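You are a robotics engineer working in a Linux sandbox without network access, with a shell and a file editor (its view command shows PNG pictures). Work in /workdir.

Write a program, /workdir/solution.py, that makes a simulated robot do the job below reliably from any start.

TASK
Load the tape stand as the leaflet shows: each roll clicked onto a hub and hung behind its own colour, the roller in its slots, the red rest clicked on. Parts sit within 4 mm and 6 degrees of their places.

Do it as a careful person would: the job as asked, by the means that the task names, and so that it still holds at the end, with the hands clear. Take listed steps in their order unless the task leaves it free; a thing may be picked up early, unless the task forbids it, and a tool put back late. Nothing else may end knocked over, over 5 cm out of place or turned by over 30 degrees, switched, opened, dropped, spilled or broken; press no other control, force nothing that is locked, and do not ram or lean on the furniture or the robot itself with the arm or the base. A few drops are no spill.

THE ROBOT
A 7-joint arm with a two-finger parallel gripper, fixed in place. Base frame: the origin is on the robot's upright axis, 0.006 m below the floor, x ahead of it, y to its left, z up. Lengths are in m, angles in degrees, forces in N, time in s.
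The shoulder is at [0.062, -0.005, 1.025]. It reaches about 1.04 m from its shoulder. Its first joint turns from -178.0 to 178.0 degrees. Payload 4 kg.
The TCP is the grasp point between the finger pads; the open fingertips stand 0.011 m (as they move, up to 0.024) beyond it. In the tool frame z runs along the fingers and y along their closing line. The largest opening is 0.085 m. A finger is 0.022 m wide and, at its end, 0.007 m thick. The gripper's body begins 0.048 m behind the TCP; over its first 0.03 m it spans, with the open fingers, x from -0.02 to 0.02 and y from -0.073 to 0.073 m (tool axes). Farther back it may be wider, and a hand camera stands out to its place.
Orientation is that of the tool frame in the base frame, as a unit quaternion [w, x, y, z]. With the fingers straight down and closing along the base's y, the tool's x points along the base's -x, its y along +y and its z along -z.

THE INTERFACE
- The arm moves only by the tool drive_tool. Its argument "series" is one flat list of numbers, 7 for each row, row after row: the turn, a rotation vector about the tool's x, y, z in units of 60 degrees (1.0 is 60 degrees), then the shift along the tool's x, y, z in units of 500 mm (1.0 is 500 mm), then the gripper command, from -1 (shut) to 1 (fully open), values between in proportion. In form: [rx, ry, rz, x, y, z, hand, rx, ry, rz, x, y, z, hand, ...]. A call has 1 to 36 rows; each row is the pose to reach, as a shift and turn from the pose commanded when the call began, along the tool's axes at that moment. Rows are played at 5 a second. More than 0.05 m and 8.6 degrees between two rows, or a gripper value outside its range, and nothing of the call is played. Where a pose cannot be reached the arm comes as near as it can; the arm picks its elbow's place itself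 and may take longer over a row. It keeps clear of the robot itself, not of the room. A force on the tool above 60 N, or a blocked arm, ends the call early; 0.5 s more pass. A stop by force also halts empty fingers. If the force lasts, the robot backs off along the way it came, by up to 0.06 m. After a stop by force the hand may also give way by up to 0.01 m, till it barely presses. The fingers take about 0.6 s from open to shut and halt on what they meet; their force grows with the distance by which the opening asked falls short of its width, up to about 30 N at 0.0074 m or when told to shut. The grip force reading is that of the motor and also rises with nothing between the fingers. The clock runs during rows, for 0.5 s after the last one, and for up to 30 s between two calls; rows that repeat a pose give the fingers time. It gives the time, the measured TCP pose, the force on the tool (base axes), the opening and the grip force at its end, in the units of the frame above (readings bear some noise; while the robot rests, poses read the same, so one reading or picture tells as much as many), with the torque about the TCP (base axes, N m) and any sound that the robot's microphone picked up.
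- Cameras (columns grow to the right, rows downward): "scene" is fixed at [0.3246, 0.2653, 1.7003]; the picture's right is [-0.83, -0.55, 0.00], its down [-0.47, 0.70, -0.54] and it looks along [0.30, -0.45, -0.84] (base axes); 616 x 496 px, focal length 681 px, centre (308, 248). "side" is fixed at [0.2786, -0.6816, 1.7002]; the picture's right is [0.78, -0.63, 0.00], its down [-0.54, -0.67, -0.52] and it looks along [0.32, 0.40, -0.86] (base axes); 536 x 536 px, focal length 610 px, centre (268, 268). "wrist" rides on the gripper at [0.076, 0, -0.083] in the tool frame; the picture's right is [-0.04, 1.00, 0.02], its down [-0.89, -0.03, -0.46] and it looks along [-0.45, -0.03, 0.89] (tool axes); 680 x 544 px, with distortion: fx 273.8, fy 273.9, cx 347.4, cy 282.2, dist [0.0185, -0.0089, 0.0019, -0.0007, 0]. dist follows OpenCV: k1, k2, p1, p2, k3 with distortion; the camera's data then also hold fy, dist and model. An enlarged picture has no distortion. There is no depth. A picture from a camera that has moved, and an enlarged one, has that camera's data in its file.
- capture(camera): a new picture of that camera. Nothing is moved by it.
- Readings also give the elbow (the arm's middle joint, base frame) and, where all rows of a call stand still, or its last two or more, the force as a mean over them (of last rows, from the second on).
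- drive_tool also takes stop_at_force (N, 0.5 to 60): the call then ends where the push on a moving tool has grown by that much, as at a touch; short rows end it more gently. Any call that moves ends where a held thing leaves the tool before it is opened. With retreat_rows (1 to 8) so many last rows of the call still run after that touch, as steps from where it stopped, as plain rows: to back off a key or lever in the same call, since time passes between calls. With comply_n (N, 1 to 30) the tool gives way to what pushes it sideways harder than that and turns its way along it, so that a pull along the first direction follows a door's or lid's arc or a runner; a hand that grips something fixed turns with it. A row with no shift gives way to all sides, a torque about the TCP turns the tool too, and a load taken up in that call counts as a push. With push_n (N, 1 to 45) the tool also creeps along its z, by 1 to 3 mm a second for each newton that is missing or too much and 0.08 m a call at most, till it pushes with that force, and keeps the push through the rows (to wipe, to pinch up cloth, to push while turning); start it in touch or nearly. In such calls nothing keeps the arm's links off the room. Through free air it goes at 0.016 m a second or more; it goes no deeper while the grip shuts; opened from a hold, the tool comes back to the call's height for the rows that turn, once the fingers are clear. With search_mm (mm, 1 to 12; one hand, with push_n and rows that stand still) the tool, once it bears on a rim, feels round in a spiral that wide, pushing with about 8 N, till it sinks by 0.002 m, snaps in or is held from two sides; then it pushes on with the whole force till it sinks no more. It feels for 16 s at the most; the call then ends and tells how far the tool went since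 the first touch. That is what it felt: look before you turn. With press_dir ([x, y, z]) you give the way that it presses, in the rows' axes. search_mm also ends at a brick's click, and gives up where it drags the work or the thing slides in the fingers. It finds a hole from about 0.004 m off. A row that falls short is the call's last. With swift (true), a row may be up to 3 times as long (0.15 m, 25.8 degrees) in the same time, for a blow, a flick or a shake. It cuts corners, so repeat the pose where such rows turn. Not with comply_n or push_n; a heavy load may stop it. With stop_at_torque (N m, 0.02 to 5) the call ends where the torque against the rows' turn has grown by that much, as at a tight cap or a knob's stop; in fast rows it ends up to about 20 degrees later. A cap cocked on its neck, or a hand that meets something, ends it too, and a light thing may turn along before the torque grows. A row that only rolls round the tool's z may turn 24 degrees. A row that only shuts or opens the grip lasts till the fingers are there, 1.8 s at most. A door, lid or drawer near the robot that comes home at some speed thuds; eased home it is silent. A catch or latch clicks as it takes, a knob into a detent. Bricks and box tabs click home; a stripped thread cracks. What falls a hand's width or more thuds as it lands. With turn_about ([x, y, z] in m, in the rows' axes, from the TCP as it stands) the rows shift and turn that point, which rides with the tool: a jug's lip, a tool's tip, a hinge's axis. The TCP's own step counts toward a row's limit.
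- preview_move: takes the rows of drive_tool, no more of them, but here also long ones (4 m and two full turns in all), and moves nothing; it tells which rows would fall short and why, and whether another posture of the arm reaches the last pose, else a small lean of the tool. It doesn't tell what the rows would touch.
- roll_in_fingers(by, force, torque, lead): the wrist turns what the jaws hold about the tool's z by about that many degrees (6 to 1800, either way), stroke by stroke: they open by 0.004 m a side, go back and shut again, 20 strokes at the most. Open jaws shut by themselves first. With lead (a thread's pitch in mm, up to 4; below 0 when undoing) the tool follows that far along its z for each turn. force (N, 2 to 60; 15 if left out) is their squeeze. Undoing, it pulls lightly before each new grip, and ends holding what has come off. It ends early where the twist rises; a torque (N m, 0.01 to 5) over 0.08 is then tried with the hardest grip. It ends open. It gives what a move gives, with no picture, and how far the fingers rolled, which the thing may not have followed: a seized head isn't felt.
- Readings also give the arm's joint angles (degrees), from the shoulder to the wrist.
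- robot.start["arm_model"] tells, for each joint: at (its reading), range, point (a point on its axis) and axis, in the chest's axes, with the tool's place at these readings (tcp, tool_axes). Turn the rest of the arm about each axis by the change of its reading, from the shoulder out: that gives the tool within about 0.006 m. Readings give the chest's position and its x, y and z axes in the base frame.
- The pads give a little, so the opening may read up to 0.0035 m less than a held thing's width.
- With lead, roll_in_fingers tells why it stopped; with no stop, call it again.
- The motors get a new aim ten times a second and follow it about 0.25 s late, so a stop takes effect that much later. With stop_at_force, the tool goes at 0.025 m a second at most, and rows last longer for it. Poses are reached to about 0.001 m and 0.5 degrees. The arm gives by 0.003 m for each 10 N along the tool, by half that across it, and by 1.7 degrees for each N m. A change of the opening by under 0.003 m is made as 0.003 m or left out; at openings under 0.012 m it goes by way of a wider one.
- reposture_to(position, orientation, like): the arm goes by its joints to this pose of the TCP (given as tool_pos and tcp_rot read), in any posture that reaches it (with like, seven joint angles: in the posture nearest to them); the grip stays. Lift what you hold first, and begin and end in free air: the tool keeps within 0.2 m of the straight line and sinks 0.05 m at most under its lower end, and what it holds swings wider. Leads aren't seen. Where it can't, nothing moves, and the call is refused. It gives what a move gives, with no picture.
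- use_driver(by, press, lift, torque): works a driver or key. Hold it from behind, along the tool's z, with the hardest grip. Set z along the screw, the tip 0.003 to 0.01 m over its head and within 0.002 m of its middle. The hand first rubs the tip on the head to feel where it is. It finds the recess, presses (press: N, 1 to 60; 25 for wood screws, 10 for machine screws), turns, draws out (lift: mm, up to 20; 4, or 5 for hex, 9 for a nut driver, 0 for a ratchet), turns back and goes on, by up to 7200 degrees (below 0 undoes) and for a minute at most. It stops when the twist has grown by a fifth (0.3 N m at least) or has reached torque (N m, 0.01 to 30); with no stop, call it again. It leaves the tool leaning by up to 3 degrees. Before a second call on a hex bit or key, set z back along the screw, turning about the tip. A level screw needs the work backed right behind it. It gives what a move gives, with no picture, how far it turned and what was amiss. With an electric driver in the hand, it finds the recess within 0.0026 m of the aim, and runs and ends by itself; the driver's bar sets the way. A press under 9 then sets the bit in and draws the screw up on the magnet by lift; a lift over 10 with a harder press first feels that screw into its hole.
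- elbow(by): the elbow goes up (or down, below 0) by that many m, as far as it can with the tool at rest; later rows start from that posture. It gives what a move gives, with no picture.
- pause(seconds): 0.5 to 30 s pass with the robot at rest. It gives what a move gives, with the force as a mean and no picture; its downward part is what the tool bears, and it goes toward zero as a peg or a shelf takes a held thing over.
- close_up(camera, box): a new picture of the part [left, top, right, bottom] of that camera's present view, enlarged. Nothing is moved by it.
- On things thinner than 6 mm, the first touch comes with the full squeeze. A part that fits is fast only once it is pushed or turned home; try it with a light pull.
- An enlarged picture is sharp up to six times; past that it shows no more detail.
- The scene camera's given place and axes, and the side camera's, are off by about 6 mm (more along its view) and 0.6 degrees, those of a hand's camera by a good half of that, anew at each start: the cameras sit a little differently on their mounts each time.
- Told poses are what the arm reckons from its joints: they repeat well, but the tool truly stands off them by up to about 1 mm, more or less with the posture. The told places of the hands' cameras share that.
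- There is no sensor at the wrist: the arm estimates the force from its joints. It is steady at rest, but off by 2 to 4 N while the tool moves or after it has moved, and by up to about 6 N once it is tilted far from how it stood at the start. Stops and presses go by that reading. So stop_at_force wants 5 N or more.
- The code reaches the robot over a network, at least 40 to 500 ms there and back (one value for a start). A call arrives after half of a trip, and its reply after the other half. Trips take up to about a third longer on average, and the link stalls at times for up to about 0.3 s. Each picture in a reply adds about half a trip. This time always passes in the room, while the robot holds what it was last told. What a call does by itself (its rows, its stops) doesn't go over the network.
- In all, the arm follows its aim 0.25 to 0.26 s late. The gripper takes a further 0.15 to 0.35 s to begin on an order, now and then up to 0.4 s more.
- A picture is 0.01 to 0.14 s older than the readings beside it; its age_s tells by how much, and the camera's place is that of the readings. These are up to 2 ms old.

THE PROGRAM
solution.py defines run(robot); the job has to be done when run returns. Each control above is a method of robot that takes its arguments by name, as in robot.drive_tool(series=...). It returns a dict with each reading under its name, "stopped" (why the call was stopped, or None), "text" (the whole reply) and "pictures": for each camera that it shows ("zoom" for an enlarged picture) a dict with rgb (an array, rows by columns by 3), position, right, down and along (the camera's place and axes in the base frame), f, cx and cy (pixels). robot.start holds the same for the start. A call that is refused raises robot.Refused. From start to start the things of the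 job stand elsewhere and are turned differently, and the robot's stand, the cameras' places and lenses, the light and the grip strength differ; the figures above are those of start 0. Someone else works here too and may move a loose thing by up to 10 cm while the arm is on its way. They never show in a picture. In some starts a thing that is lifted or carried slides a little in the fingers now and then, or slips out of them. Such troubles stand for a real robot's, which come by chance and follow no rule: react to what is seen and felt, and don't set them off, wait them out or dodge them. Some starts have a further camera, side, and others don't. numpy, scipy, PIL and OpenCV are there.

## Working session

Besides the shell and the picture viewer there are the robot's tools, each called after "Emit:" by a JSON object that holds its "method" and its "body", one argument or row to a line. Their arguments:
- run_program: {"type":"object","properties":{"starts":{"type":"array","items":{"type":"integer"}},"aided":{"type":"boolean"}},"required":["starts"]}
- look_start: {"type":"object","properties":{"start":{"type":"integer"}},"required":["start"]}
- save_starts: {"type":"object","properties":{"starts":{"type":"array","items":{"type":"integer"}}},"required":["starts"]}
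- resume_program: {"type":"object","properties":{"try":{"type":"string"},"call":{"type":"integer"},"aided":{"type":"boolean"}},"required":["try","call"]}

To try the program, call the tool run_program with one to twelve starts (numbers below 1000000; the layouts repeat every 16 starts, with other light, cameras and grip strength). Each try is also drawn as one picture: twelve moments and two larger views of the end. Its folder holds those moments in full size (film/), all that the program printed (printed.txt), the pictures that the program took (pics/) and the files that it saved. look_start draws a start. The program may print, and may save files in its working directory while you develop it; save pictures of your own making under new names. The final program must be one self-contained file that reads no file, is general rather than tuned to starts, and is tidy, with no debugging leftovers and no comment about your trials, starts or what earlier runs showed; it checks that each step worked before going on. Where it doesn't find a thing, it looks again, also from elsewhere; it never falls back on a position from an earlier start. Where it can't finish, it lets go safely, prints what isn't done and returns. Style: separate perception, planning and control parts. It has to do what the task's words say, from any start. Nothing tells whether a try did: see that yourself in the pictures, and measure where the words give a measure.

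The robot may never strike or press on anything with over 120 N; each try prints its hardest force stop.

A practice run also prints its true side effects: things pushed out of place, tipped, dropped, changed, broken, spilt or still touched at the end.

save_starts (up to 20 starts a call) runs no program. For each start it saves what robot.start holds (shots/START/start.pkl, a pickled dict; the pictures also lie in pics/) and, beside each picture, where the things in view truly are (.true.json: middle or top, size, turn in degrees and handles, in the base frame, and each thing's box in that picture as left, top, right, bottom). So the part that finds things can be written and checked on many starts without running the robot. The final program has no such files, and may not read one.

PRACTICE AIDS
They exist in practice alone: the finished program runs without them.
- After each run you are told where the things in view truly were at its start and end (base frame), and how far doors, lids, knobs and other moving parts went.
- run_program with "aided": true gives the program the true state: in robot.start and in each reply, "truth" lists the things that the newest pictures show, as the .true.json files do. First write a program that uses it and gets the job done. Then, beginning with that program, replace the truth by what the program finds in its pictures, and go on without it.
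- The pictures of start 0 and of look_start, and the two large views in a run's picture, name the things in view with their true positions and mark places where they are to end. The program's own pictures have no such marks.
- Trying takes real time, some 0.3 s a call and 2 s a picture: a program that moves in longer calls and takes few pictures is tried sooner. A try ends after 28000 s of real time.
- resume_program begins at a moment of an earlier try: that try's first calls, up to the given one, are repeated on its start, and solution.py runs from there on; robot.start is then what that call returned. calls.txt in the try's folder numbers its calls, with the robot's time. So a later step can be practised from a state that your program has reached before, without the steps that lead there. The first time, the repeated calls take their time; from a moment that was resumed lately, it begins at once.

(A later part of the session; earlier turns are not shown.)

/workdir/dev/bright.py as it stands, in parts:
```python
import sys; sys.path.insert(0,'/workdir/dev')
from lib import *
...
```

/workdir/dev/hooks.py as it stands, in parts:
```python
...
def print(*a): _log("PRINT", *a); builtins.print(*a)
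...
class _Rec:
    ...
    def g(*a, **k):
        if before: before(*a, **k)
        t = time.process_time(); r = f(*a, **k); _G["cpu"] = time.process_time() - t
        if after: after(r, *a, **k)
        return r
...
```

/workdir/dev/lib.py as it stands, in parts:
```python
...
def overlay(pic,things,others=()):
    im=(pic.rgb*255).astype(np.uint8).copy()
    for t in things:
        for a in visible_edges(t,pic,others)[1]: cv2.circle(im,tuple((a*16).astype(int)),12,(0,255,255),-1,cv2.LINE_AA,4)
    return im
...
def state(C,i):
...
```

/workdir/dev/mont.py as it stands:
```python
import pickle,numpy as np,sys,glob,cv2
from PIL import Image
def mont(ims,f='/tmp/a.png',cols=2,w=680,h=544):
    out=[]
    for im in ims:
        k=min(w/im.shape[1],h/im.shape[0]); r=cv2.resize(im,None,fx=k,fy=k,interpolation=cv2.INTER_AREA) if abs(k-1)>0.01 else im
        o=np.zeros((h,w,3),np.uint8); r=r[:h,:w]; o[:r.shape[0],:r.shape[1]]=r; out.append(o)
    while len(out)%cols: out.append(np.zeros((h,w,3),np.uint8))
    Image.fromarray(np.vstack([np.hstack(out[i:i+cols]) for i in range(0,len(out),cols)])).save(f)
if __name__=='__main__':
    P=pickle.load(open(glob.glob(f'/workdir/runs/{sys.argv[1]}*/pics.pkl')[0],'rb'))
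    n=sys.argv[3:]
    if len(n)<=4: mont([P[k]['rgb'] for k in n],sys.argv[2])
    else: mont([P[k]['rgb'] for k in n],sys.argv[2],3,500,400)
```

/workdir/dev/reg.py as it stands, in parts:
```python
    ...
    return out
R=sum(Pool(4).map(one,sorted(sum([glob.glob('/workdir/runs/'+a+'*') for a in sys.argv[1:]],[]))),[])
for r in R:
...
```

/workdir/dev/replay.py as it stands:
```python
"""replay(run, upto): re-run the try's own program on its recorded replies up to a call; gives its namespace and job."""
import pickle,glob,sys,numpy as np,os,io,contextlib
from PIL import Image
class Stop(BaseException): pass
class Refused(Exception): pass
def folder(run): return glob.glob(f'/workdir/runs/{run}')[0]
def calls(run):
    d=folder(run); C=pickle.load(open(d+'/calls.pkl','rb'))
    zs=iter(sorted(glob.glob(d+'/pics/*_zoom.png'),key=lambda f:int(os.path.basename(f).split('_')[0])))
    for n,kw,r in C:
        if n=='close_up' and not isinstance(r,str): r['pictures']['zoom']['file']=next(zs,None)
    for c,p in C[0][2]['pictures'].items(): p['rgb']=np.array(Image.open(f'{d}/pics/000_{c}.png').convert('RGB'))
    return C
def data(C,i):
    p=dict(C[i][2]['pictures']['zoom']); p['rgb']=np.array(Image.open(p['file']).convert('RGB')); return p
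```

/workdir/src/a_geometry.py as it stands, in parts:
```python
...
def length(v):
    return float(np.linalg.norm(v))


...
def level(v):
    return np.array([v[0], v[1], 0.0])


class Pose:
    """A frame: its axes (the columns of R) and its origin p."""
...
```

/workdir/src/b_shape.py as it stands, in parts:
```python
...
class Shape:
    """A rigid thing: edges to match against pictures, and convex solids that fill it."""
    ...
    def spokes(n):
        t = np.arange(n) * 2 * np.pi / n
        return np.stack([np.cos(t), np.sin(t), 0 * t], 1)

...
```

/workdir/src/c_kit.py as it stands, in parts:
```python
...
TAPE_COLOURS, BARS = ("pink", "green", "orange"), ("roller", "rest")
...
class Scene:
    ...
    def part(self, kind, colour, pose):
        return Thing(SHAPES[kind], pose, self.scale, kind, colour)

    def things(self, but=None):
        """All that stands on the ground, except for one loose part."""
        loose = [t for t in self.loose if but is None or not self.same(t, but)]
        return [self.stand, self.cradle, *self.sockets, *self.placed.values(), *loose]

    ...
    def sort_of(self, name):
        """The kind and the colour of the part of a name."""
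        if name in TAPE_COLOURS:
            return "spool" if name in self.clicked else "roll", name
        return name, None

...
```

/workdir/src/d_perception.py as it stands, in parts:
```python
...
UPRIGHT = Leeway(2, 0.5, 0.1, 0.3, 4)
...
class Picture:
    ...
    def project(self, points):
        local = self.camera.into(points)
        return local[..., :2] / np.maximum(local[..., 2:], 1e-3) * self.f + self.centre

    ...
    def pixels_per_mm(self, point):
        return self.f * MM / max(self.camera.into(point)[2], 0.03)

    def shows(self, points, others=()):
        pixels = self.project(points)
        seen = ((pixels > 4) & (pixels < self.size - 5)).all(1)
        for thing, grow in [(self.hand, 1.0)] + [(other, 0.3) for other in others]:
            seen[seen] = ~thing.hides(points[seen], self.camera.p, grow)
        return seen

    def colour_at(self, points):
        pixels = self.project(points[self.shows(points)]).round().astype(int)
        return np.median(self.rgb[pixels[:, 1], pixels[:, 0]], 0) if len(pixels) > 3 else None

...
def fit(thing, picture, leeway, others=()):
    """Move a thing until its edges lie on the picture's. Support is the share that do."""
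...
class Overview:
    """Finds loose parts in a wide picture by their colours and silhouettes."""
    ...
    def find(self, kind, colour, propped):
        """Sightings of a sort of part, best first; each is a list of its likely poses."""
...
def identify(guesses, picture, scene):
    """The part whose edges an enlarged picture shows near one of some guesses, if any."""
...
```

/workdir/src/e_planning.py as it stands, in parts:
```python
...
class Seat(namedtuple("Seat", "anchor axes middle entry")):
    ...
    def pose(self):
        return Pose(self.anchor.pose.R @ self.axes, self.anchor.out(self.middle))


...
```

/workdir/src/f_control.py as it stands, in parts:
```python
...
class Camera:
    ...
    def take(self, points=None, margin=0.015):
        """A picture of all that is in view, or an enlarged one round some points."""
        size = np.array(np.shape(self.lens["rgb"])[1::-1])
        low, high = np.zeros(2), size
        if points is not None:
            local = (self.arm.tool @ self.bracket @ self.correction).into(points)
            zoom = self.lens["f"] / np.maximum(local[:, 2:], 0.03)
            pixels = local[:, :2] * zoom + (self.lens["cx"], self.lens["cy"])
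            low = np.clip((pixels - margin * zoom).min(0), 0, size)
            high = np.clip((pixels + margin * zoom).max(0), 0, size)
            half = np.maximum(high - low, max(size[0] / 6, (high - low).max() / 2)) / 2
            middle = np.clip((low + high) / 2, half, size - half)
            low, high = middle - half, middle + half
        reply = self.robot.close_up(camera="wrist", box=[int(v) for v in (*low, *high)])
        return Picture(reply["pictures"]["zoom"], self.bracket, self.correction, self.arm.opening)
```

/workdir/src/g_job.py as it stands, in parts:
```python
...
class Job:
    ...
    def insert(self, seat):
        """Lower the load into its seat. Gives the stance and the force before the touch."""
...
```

Emit:
{"method": "run_program", "body": {
  "starts": [2071,3032,3022,15,3007,3046,3044,2007,3015,17],
  "aided": true
}}

```text
start 2071: the program ran to its end; ended at 101 s after 51 calls; force stops 0; side effects: none; picture: runs/020_start2071/film.png
truly, at the start (base frame, m): tape hub middle [0.602, 0.046, 0.791], turned -94.0 degrees; tape hub middle [0.607, 0.131, 0.791], turned -94.0 degrees; tape hub middle [0.613, 0.216, 0.791], turned -94.0 degrees; guide roller middle [0.562, -0.424, 0.781], turned -4.0 degrees; pink marking tape roll middle [0.724, 0.114, 0.776], turned 177.0 degrees; green marking tape roll middle [0.743, 0.224, 0.776], turned 86.0 degrees; orange marking tape roll middle [0.712, 0.031, 0.776], turned 83.0 degrees; red tape rest middle [0.692, -0.431, 0.774], turned 103.0 degrees
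truly, at the end (base frame, m): tape hub middle [0.602, 0.046, 0.791], turned -94.0 degrees; tape hub middle [0.607, 0.131, 0.791], turned -94.0 degrees; tape hub middle [0.613, 0.216, 0.791], turned -94.0 degrees; guide roller middle [0.562, -0.424, 0.781], turned -4.0 degrees; pink marking tape roll middle [0.724, 0.114, 0.776], turned 177.0 degrees; green marking tape roll middle [0.743, 0.224, 0.776], turned 86.0 degrees; orange marking tape roll middle [0.712, 0.031, 0.776], turned 83.0 degrees; red tape rest middle [0.692, -0.431, 0.774], turned 103.0 degrees; tape stand base middle [0.635, -0.147, 0.799], turned -94.0 degrees; tape stand parts board middle [0.65, -0.148, 0.767], turned -94.0 degrees

start 3032: the program ran to its end; ended at 92 s after 51 calls; force stops 0; side effects: none; picture: runs/020_start3032/film.png
truly, at the start (base frame, m): tape hub middle [0.61, -0.076, 0.876], turned -88.0 degrees; tape hub middle [0.608, 0.013, 0.876], turned -88.0 degrees; tape hub middle [0.605, 0.102, 0.876], turned -175.0 degrees; guide roller middle [0.613, -0.569, 0.865], turned 2.0 degrees; pink marking tape roll middle [0.718, 0.022, 0.86], turned -125.0 degrees; green marking tape roll middle [0.72, 0.098, 0.86], turned -116.0 degrees; orange marking tape roll middle [0.723, -0.08, 0.86], turned -74.0 degrees; red tape rest middle [0.733, -0.629, 0.858], turned 99.0 degrees
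truly, at the end (base frame, m): tape hub middle [0.61, -0.076, 0.876], turned -88.0 degrees; tape hub middle [0.608, 0.013, 0.876], turned -88.0 degrees; tape hub middle [0.605, 0.102, 0.876], turned -175.0 degrees; guide roller middle [0.613, -0.569, 0.865], turned 2.0 degrees; pink marking tape roll middle [0.718, 0.022, 0.86], turned -125.0 degrees; green marking tape roll middle [0.72, 0.098, 0.86], turned -116.0 degrees; orange marking tape roll middle [0.723, -0.08, 0.86], turned -74.0 degrees; red tape rest middle [0.733, -0.629, 0.858], turned 99.0 degrees; tape stand base middle [0.663, -0.274, 0.884], turned -88.0 degrees; tape stand parts board middle [0.678, -0.274, 0.85], turned -88.0 degrees

start 3022: the program ran to its end; ended at 100 s after 51 calls; force stops 0; side effects: none; picture: runs/020_start3022/film.png
truly, at the start (base frame, m): tape hub middle [0.602, 0.004, 0.782], turned 100.0 degrees; tape hub middle [0.608, 0.091, 0.782], turned 73.0 degrees; tape hub middle [0.613, 0.178, 0.782], turned -43.0 degrees; guide roller middle [0.56, -0.475, 0.772], turned -4.0 degrees; pink marking tape roll middle [0.724, 0.069, 0.766], turned 155.0 degrees; green marking tape roll middle [0.713, -0.02, 0.766], turned -124.0 degrees; orange marking tape roll middle [0.708, 0.183, 0.766], turned -40.0 degrees; red tape rest middle [0.656, -0.554, 0.765], turned -138.0 degrees
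truly, at the end (base frame, m): tape hub middle [0.602, 0.004, 0.782], turned 100.0 degrees; tape hub middle [0.608, 0.091, 0.782], turned 73.0 degrees; tape hub middle [0.613, 0.178, 0.782], turned -43.0 degrees; guide roller middle [0.56, -0.475, 0.772], turned -4.0 degrees; pink marking tape roll middle [0.724, 0.069, 0.766], turned 155.0 degrees; green marking tape roll middle [0.713, -0.02, 0.766], turned -124.0 degrees; orange marking tape roll middle [0.708, 0.183, 0.766], turned -40.0 degrees; red tape rest middle [0.656, -0.554, 0.765], turned -138.0 degrees; tape stand base middle [0.635, -0.193, 0.79], turned -94.0 degrees; tape stand parts board middle [0.65, -0.194, 0.757], turned -94.0 degrees

start 15: the program ran to its end; ended at 94 s after 51 calls; force stops 0; side effects: none; picture: runs/020_start15/film.png
truly, at the start (base frame, m): tape hub middle [0.576, 0.1, 0.776], turned -82.0 degrees; tape hub middle [0.564, 0.185, 0.776], turned -82.0 degrees; tape hub middle [0.551, 0.269, 0.776], turned -82.0 degrees; guide roller middle [0.633, -0.367, 0.766], turned 8.0 degrees; pink marking tape roll middle [0.711, 0.102, 0.761], turned -174.0 degrees; green marking tape roll middle [0.696, 0.195, 0.761], turned 55.0 degrees; orange marking tape roll middle [0.653, 0.307, 0.761], turned -113.0 degrees; red tape rest middle [0.795, -0.364, 0.76], turned -30.0 degrees
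truly, at the end (base frame, m): tape hub middle [0.576, 0.1, 0.776], turned -82.0 degrees; tape hub middle [0.564, 0.185, 0.776], turned -82.0 degrees; tape hub middle [0.551, 0.269, 0.776], turned -82.0 degrees; guide roller middle [0.633, -0.367, 0.766], turned 8.0 degrees; pink marking tape roll middle [0.711, 0.102, 0.761], turned -174.0 degrees; green marking tape roll middle [0.696, 0.195, 0.761], turned 55.0 degrees; orange marking tape roll middle [0.653, 0.307, 0.761], turned -113.0 degrees; red tape rest middle [0.795, -0.364, 0.76], turned -30.0 degrees; tape stand base middle [0.647, -0.081, 0.784], turned -82.0 degrees; tape stand parts board middle [0.662, -0.079, 0.752], turned -82.0 degrees

start 3007: the program ran to its end; ended at 98 s after 51 calls; force stops 0; side effects: none; picture: runs/020_start3007/film.png
truly, at the start (base frame, m): tape hub middle [0.576, 0.1, 0.776], turned -82.0 degrees; tape hub middle [0.564, 0.185, 0.776], turned -82.0 degrees; tape hub middle [0.551, 0.269, 0.776], turned -82.0 degrees; guide roller middle [0.633, -0.367, 0.766], turned 8.0 degrees; pink marking tape roll middle [0.711, 0.102, 0.761], turned -174.0 degrees; green marking tape roll middle [0.696, 0.194, 0.761], turned 55.0 degrees; orange marking tape roll middle [0.653, 0.307, 0.761], turned -113.0 degrees; red tape rest middle [0.795, -0.364, 0.76], turned -30.0 degrees
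truly, at the end (base frame, m): tape hub middle [0.576, 0.1, 0.776], turned -82.0 degrees; tape hub middle [0.564, 0.185, 0.776], turned -82.0 degrees; tape hub middle [0.551, 0.269, 0.776], turned -82.0 degrees; guide roller middle [0.633, -0.367, 0.766], turned 8.0 degrees; pink marking tape roll middle [0.711, 0.102, 0.761], turned -174.0 degrees; green marking tape roll middle [0.696, 0.194, 0.761], turned 55.0 degrees; orange marking tape roll middle [0.653, 0.307, 0.761], turned -113.0 degrees; red tape rest middle [0.795, -0.364, 0.76], turned -30.0 degrees; tape stand base middle [0.647, -0.081, 0.784], turned -82.0 degrees; tape stand parts board middle [0.662, -0.079, 0.752], turned -82.0 degrees

start 3046: the program ran to its end; ended at 108 s after 50 calls; force stops 0; side effects: none; picture: runs/020_start3046/film.png
truly, at the start (base frame, m): tape hub middle [0.542, 0.077, 0.696], turned -84.0 degrees; tape hub middle [0.535, 0.155, 0.696], turned -84.0 degrees; tape hub middle [0.527, 0.233, 0.696], turned -84.0 degrees; guide roller middle [0.575, -0.355, 0.687], turned 6.0 degrees; pink marking tape roll middle [0.656, 0.239, 0.682], turned -50.0 degrees; green marking tape roll middle [0.664, 0.096, 0.682], turned 40.0 degrees; orange marking tape roll middle [0.63, 0.167, 0.682], turned -158.0 degrees; red tape rest middle [0.656, -0.376, 0.681], turned -119.0 degrees
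truly, at the end (base frame, m): tape hub middle [0.542, 0.077, 0.696], turned -84.0 degrees; tape hub middle [0.535, 0.155, 0.696], turned -84.0 degrees; tape hub middle [0.527, 0.233, 0.696], turned -84.0 degrees; guide roller middle [0.575, -0.355, 0.687], turned 6.0 degrees; pink marking tape roll middle [0.656, 0.239, 0.682], turned -50.0 degrees; green marking tape roll middle [0.664, 0.096, 0.682], turned 40.0 degrees; orange marking tape roll middle [0.63, 0.167, 0.682], turned -158.0 degrees; red tape rest middle [0.656, -0.376, 0.681], turned -119.0 degrees; tape stand base middle [0.6, -0.093, 0.703], turned -84.0 degrees; tape stand parts board middle [0.614, -0.092, 0.674], turned -84.0 degrees

start 3044: the program ran to its end; ended at 95 s after 50 calls; force stops 0; side effects: none; picture: runs/020_start3044/film.png
truly, at the start (base frame, m): tape hub middle [0.644, -0.114, 0.772], turned -91.0 degrees; tape hub middle [0.646, -0.026, 0.772], turned -91.0 degrees; tape hub middle [0.648, 0.061, 0.772], turned -91.0 degrees; guide roller middle [0.621, -0.597, 0.762], turned -1.0 degrees; pink marking tape roll middle [0.763, 0.046, 0.756], turned 119.0 degrees; green marking tape roll middle [0.749, -0.038, 0.756], turned -7.0 degrees; orange marking tape roll middle [0.76, -0.11, 0.756], turned 128.0 degrees; red tape rest middle [0.742, -0.668, 0.754], turned -103.0 degrees; tape stand base middle [0.685, -0.31, 0.78], turned -91.0 degrees; tape stand parts board middle [0.701, -0.311, 0.747], turned -91.0 degrees
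truly, at the end (base frame, m): tape hub middle [0.644, -0.114, 0.772], turned -91.0 degrees; tape hub middle [0.646, -0.026, 0.772], turned -91.0 degrees; tape hub middle [0.648, 0.061, 0.772], turned -91.0 degrees; guide roller middle [0.621, -0.597, 0.762], turned -1.0 degrees; pink marking tape roll middle [0.763, 0.046, 0.756], turned 119.0 degrees; green marking tape roll middle [0.749, -0.038, 0.756], turned -7.0 degrees; orange marking tape roll middle [0.76, -0.11, 0.756], turned 128.0 degrees; red tape rest middle [0.742, -0.668, 0.754], turned -103.0 degrees; tape stand base middle [0.685, -0.31, 0.78], turned -91.0 degrees; tape stand parts board middle [0.701, -0.311, 0.747], turned -91.0 degrees

start 2007: the program ran to its end; ended at 93 s after 50 calls; force stops 0; side effects: none; picture: runs/020_start2007/film.png
truly, at the start (base frame, m): tape hub middle [0.602, 0.046, 0.791], turned -94.0 degrees; tape hub middle [0.607, 0.131, 0.791], turned -94.0 degrees; tape hub middle [0.613, 0.216, 0.791], turned -94.0 degrees; guide roller middle [0.562, -0.424, 0.781], turned -4.0 degrees; pink marking tape roll middle [0.724, 0.114, 0.776], turned 177.0 degrees; green marking tape roll middle [0.743, 0.224, 0.776], turned 86.0 degrees; orange marking tape roll middle [0.712, 0.031, 0.776], turned 83.0 degrees; red tape rest middle [0.692, -0.431, 0.774], turned 103.0 degrees
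truly, at the end (base frame, m): tape hub middle [0.602, 0.046, 0.791], turned -94.0 degrees; tape hub middle [0.607, 0.131, 0.791], turned -94.0 degrees; tape hub middle [0.613, 0.216, 0.791], turned -94.0 degrees; guide roller middle [0.562, -0.424, 0.781], turned -4.0 degrees; pink marking tape roll middle [0.724, 0.114, 0.776], turned 177.0 degrees; green marking tape roll middle [0.743, 0.224, 0.776], turned 86.0 degrees; orange marking tape roll middle [0.712, 0.031, 0.776], turned 83.0 degrees; red tape rest middle [0.692, -0.431, 0.774], turned 103.0 degrees; tape stand base middle [0.635, -0.147, 0.799], turned -94.0 degrees; tape stand parts board middle [0.65, -0.148, 0.767], turned -94.0 degrees

start 3015: the program ran to its end; ended at 116 s after 51 calls; force stops 0; side effects: none; picture: runs/020_start3015/film.png
truly, at the start (base frame, m): tape hub middle [0.602, 0.046, 0.791], turned -94.0 degrees; tape hub middle [0.607, 0.131, 0.791], turned -94.0 degrees; tape hub middle [0.613, 0.216, 0.791], turned -94.0 degrees; guide roller middle [0.562, -0.424, 0.781], turned -4.0 degrees; pink marking tape roll middle [0.724, 0.114, 0.776], turned 177.0 degrees; green marking tape roll middle [0.743, 0.224, 0.776], turned 86.0 degrees; orange marking tape roll middle [0.712, 0.031, 0.776], turned 83.0 degrees; red tape rest middle [0.692, -0.431, 0.774], turned 103.0 degrees; tape stand base middle [0.635, -0.147, 0.799], turned -94.0 degrees; tape stand parts board middle [0.65, -0.148, 0.767], turned -94.0 degrees
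truly, at the end (base frame, m): tape hub middle [0.602, 0.046, 0.791], turned -94.0 degrees; tape hub middle [0.607, 0.131, 0.791], turned -94.0 degrees; tape hub middle [0.613, 0.216, 0.791], turned -94.0 degrees; guide roller middle [0.562, -0.424, 0.781], turned -4.0 degrees; pink marking tape roll middle [0.724, 0.114, 0.776], turned 177.0 degrees; green marking tape roll middle [0.743, 0.224, 0.776], turned 86.0 degrees; orange marking tape roll middle [0.712, 0.031, 0.776], turned 83.0 degrees; red tape rest middle [0.692, -0.431, 0.774], turned 103.0 degrees; tape stand base middle [0.635, -0.147, 0.799], turned -94.0 degrees; tape stand parts board middle [0.65, -0.148, 0.767], turned -94.0 degrees

start 17: the program ran to its end; ended at 100 s after 50 calls; force stops 0; side effects: none; picture: runs/020_start17/film.png
truly, at the start (base frame, m): tape hub middle [0.532, -0.144, 0.874], turned -99.0 degrees; tape hub middle [0.546, -0.06, 0.874], turned -99.0 degrees; tape hub middle [0.559, 0.023, 0.874], turned -99.0 degrees; guide roller middle [0.448, -0.602, 0.865], turned -9.0 degrees; pink marking tape roll middle [0.617, -0.152, 0.859], turned 35.0 degrees; green marking tape roll middle [0.659, -0.09, 0.859], turned 108.0 degrees; orange marking tape roll middle [0.68, 0.026, 0.859], turned 112.0 degrees; red tape rest middle [0.562, -0.648, 0.858], turned -97.0 degrees; tape stand base middle [0.546, -0.337, 0.882], turned -99.0 degrees; tape stand parts board middle [0.561, -0.339, 0.85], turned -99.0 degrees
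truly, at the end (base frame, m): tape hub middle [0.532, -0.144, 0.874], turned -99.0 degrees; tape hub middle [0.546, -0.06, 0.874], turned -99.0 degrees; tape hub middle [0.559, 0.023, 0.874], turned -99.0 degrees; guide roller middle [0.448, -0.602, 0.865], turned -9.0 degrees; pink marking tape roll middle [0.617, -0.152, 0.859], turned 35.0 degrees; green marking tape roll middle [0.659, -0.09, 0.859], turned 108.0 degrees; orange marking tape roll middle [0.68, 0.026, 0.859], turned 112.0 degrees; red tape rest middle [0.562, -0.648, 0.858], turned -97.0 degrees; tape stand base middle [0.546, -0.337, 0.882], turned -99.0 degrees; tape stand parts board middle [0.561, -0.339, 0.85], turned -99.0 degrees
```

```bash
cd /workdir/dev && for d in ../runs/020*; do echo $(basename $d) $(grep calib $d/log.txt | awk '{printf "%s ", $6}') $(grep calib $d/log.txt | tail -1 | grep -o 'worst.*') $(grep label $d/log.txt); done; cat > wide.py <<'EOF'
# proposals of Overview.find and identify against the truth, on aided runs
import sys; sys.path.insert(0,'/workdir/dev')
from lib import *
import os
from multiprocessing import Pool
GAIN=float(os.environ.get('GAIN',1))
def lit(s):
    s.pic.rgb=np.clip(s.pic.rgb*np.float32(GAIN),0,1); return s
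def one(d):
    n=os.path.basename(d); C=calls(n); out=[]; props={}; ids=[]; T0=time.time()
    for i,c in enumerate(C):
        if c[0]!='close_up' or not c[2]['state']['scene']: continue
        st=c[2]['state']
        if c[1]['box']==[0,0,680,544]:
            s=lit(state(C,i)); ov=Overview(s.pic,s.scene); o=''
            for name in (*TAPE_COLOURS,'hub',*BARS):
                T=[np.array(t['centre']) for t in s.truth if name in t['name']]
                S=ov.find(*s.scene.sort_of(name),False)
                for t in T:
                    k=[j for j,g in enumerate(S) if length(g[0].pose.p-t)<0.02]
                    if k: props.setdefault(tuple(t.round(2)),S[k[0]])
                    if s.pic.shows(t+0.03*Shape.spokes(8)).all() and length(level(t-s.pic.camera.p))<0.3:
                        o+=name[0 if name!='rest' else 3] if k else f'[{name}]'
                fp=sum(all(length(g[0].pose.p-t)>0.02 for t in T) for g in S)
                if fp: o+=f'+{fp}{name[:3]} '
            out.append(o)
        elif 'about' in st:
            t=np.array(st['about']['centre']); g=props.get(tuple(t.round(2)))
            if g:
                s=lit(state(C,i)); p=identify(g,s.pic,s.scene)
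                ids.append(f"{g[0].name[:3]}:"+(f"{fit(p,s.pic,UPRIGHT,s.scene.things()).support:.2f}/{length(p.pose.p-t)*1e3:.0f}" if p else 'NO'))
    return n[9:],out,ids,round(time.time()-T0)
for n,out,ids,t in Pool(2).map(one,sorted(sum([glob.glob('/workdir/runs/'+a+'*') for a in sys.argv[1:]],[])),1): print(n,' | '.join(out),f'{t}s\n     ',*ids)
EOF
export OMP_NUM_THREADS=1; python wide.py 020; cat > /tmp/t.py <<'EOF'
import sys; sys.path.insert(0,'/workdir/dev')
from lib import *
import os
ims=[]
for d in sorted(glob.glob('/workdir/runs/020*')):
    C=calls(os.path.basename(d)); W=[i for i,c in enumerate(C) if c[0]=='close_up' and c[2]['state']['scene'] and c[1]['box']==[0,0,680,544]]
    im=data(C,W[0])['rgb']; h,w=im.shape[:2]; ims.append(im[:int(h*.65),int(w*.2):])
mont(ims,cols=4,w=320,h=210)
EOF
python /tmp/t.py
```

```text
020_start15 0.90 0.94 0.87 0.90 worst 0.71 [21 42s] label ['pink', 'green', 'orange']
020_start17 0.79 0.83 0.77 0.77 worst 1.25 [20 44s] label ['pink', 'green', 'orange']
020_start2007 0.89 0.91 0.88 0.86 worst 0.54 [20 42s] label ['pink', 'green', 'orange']
020_start2071 0.85 0.87 0.83 0.85 worst 0.52 [21 45s] label ['pink', 'green', 'orange']
020_start3007 0.89 0.91 0.87 0.90 worst 0.42 [21 44s] label ['pink', 'green', 'orange']
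020_start3015 0.90 0.94 0.89 0.87 worst 0.68 [21 51s] label ['pink', 'green', 'orange']
020_start3022 0.89 0.90 0.85 0.88 worst 0.26 [21 44s] label ['pink', 'green', 'orange']
020_start3032 0.83 0.82 0.83 0.82 worst 0.43 [21 41s] label ['pink', 'green', 'orange']
020_start3044 0.89 0.94 0.88 0.87 worst 0.42 [20 42s] label ['pink', 'green', 'orange']
020_start3046 0.83 0.90 0.81 0.82 worst 1.09 [20 47s] label ['pink', 'green', 'orange']
15 pgohhh+10hub +2rol  | [pink]gohhh+8hub +1rol  | pgohhh+10hub +1rol  | +1pin +1ora +13hub r+1rol t | +11hub r+1rol t 19s
      hub:0.75/2 hub:0.64/2 hub:0.78/3 pin:0.95/1 gre:0.93/1 ora:0.95/1 rol:0.91/1 res:0.96/1
17 pgohhh+7hub +1rol  | pgohhh+12hub +2rol  | pghhh+10hub +2rol  | +1ora +8hub r+2rol t | +12hub r+4rol t 17s
      hub:0.78/5 hub:0.83/4 hub:0.83/5 pin:0.92/3 gre:0.93/3 ora:0.95/3 rol:0.87/1 res:0.96/2
2007 [pink]g[orange]hhh+8hub  | [pink]g[orange]+1ora hhh+6hub +1rol  | [pink]g[orange]hhh+12hub +2rol  | +1ora +11hub r[rest] | +2ora +9hub r[rest] 16s
      hub:0.56/3 hub:NO hub:0.64/2 gre:0.95/1 rol:0.91/0
2071 pgohhh+12hub +2rol  | pgohhh+7hub  | pgohhh+7hub +3rol  | +1pin +2ora +14hub rt | +8hub r+2rol t 19s
      hub:0.64/3 hub:0.56/3 hub:0.63/3 pin:0.93/1 gre:0.93/1 ora:0.92/0 rol:0.89/1 res:0.97/1
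3007 [pink]gohhh+9hub +1rol  | [pink]gohhh+11hub  | [pink]gohhh+8hub +2rol  | +1pin +1ora +15hub r+1rol t | +9hub r+1rol t 18s
      hub:0.77/3 hub:0.64/2 hub:0.73/3 gre:0.93/1 ora:0.95/1 rol:0.91/1 res:0.95/1
3015 pgohhh+9hub +2rol  | [pink]g[orange]hhh+7hub  | [pink]gohhh+9hub +2rol  | +1ora +12hub r+1rol t | +11hub r+3rol t 18s
      hub:0.77/2 hub:0.73/2 hub:0.59/2 pin:0.95/1 gre:0.95/2 ora:0.94/1 rol:0.91/1 res:0.96/2
3022 pgohhh+9hub  | pgohhh+10hub +1rol  | [pink]gohhh+9hub +1rol  | +1ora +11hub r+1rol t | +8hub r+1rol [rest] 21s
      hub:0.70/2 hub:0.74/2 hub:0.74/3 pin:0.95/1 gre:0.94/1 ora:0.94/1 rol:0.90/1 res:0.95/0
3032 pgohhh+7hub +1rol  | pgohhh+8hub +1rol  | pgohhh+7hub +3rol  | +1pin +11hub r+2rol t | +8hub r+2rol t 17s
      hub:NO hub:NO hub:0.55/4 pin:0.93/2 gre:0.92/2 ora:0.93/2 rol:0.87/2 res:0.96/2
3044 pgohhh+8hub +2rol  | pgohhh+7hub +1rol  | pgohhh+9hub +1rol  | +1ora +8hub r+2rol t | +9hub r+2rol t 18s
      hub:0.70/2 hub:NO hub:0.60/2 pin:0.93/1 gre:0.90/1 ora:0.93/1 rol:0.89/1 res:0.97/1
3046 pg[orange]hhh+10hub +2rol  | pg[orange]hhh+10hub +1rol  | [pink]g[orange]hhh+8hub +2rol  | +1pin +1ora +8hub r+1rol t | +9hub r+2rol [rest] 16s
      hub:0.61/4 hub:NO hub:0.59/4 pin:0.94/2 gre:0.92/2 rol:0.91/1 res:0.63/2
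```

View /tmp/a.png

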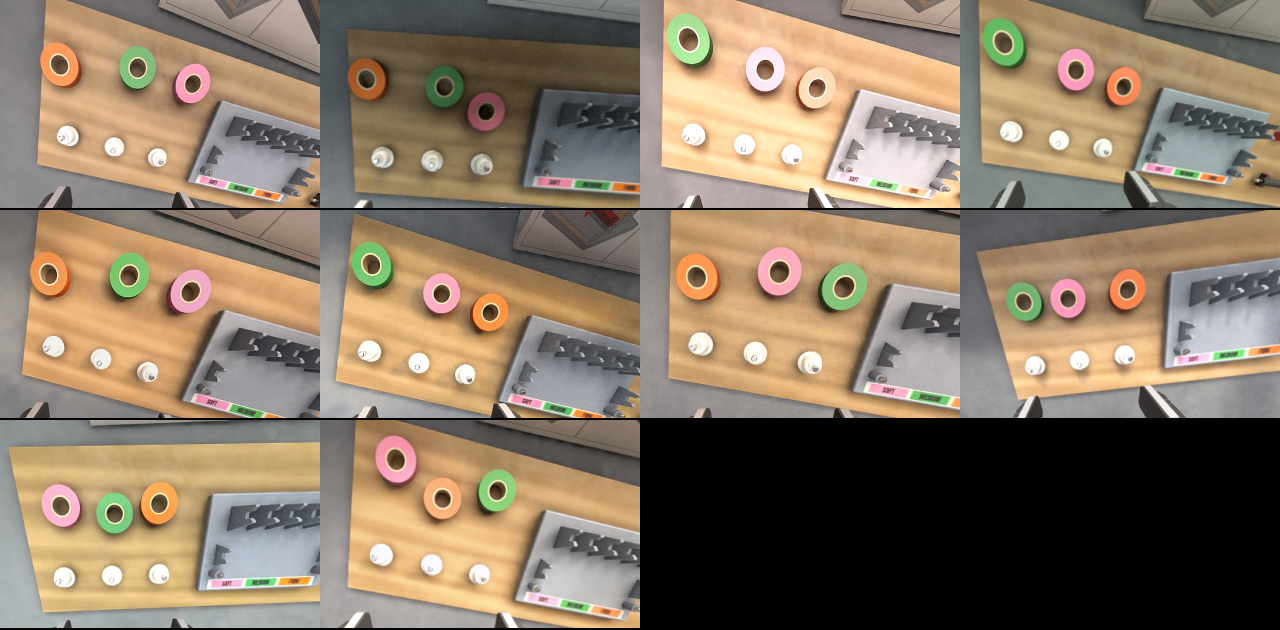

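```bash
cd /workdir/dev && cat > /tmp/t.py <<'EOF'
import sys; sys.path.insert(0,'/workdir/dev')
from lib import *
import os
np.set_printoptions(precision=2)
ims=[]
for n in (2007,3032,3044,3046,3007,15,17):
    C=calls(f'020_start{n}')
    for i,c in enumerate(C):
        if c[0]!='close_up' or not c[2]['state']['scene']: continue
        st=c[2]['state']
        if 'about' in st and 'hub' in st['about']['name'] and len(ims)<12:
            s=state(C,i); h=s.scene.part('hub',None,Pose(p=st['about']['centre'])); f=fit(h,s.pic,UPRIGHT)
            px=s.pic.project(h.pose.p).astype(int); r=int(26*s.pic.pixels_per_mm(h.pose.p))
            im=overlay(s.pic,[f.thing]) if len(ims)%3==2 else (s.pic.rgb*255).astype(np.uint8)
            ims.append(im[px[1]-r:px[1]+r,px[0]-r:px[0]+r]); print(n,round(f.support,2),s.pic.colour_at(h.out(9*Shape.spokes(20)+(0,0,9.7))),round(s.pic.faintest_edge,2),end='; ')
        if c[1]['box']==[0,0,680,544] and n in (2007,3046,3007):
            s=state(C,i); ov=Overview(s.pic,s.scene); o=''
            for t in s.truth:
                p=np.array(t['centre'])
                if 'tape roll' in t['name'] and 'green' not in t['name']: col=s.pic.colour_at(p+0.021*Shape.spokes(20)+(0,0,.009))
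                elif 'rest' in t['name']: col=s.pic.colour_at(p+0.004*Shape.spokes(20)+(0,0,.007))
                else: continue
                if col is not None: o+=f" {t['name'][0]}{col} w{s.pic.colour_at(p+0.055*Shape.spokes(20)-(0,0,.009))}"
            print('\n',n,o,end='')
mont(ims,cols=6,w=210,h=210)
EOF
python /tmp/t.py
```

```text
 2007  p[1.   0.92 0.98] w[0.98 0.79 0.61] o[1.   0.87 0.72] w[0.98 0.79 0.6 ]2007 0.55 [1. 1. 1.] 0.7; 2007 0.47 [1.   0.99 1.  ] 0.7; 2007 0.62 [1.   0.97 0.99] 0.7; 
 2007  p[1. 1. 1.] w[1.   0.91 0.71] o[1.   1.   0.87] w[1.   0.92 0.72]
 2007  p[0.99 0.88 0.94] w[0.94 0.76 0.59] o[0.98 0.84 0.69] w[0.95 0.77 0.58]
 2007  r[0.99 0.77 0.73] w[0.98 0.81 0.65]
 2007  r[1.   0.98 0.97] w[1.   0.92 0.76]3032 0.44 [1. 1. 1.] 0.7; 3032 0.42 [1. 1. 1.] 0.7; 3032 0.53 [0.99 1.   0.99] 0.7; 3044 0.69 [1. 1. 1.] 0.7; 3044 0.51 [1. 1. 1.] 0.7; 3044 0.6 [1. 1. 1.] 0.7; 
 3046  p[0.98 0.62 0.72] w[0.8  0.62 0.42] o[0.99 0.7  0.48] w[0.85 0.66 0.45]3046 0.6 [0.96 0.96 1.  ] 0.7; 3046 0.53 [0.98 0.98 1.  ] 0.7; 3046 0.59 [0.96 0.96 1.  ] 0.7; 
 3046  p[0.98 0.6  0.71] w[0.71 0.55 0.37] o[0.99 0.69 0.45] w[0.85 0.72 0.45]
 3046  p[1.   0.67 0.74] w[0.75 0.6  0.43] o[1.   0.76 0.57] w[0.92 0.73 0.55]
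 3046  r[1.   0.42 0.36] w[0.82 0.64 0.44]
 3046  r[1.   0.77 0.71] w[0.94 0.76 0.57]
 3007  p[0.95 0.67 0.77] w[0.82 0.61 0.42] o[0.95 0.61 0.33] w[0.82 0.61 0.46]
 3007  p[0.93 0.68 0.79] w[0.84 0.63 0.43] o[0.93 0.59 0.3 ] w[0.8  0.59 0.43]
 3007  p[0.95 0.72 0.82] w[0.85 0.65 0.46] o[0.96 0.61 0.36] w[0.84 0.63 0.43]
 3007  r[0.99 0.57 0.54] w[0.7  0.54 0.39]
 3007  r[0.94 0.52 0.49] w[0.7  0.52 0.38]
```

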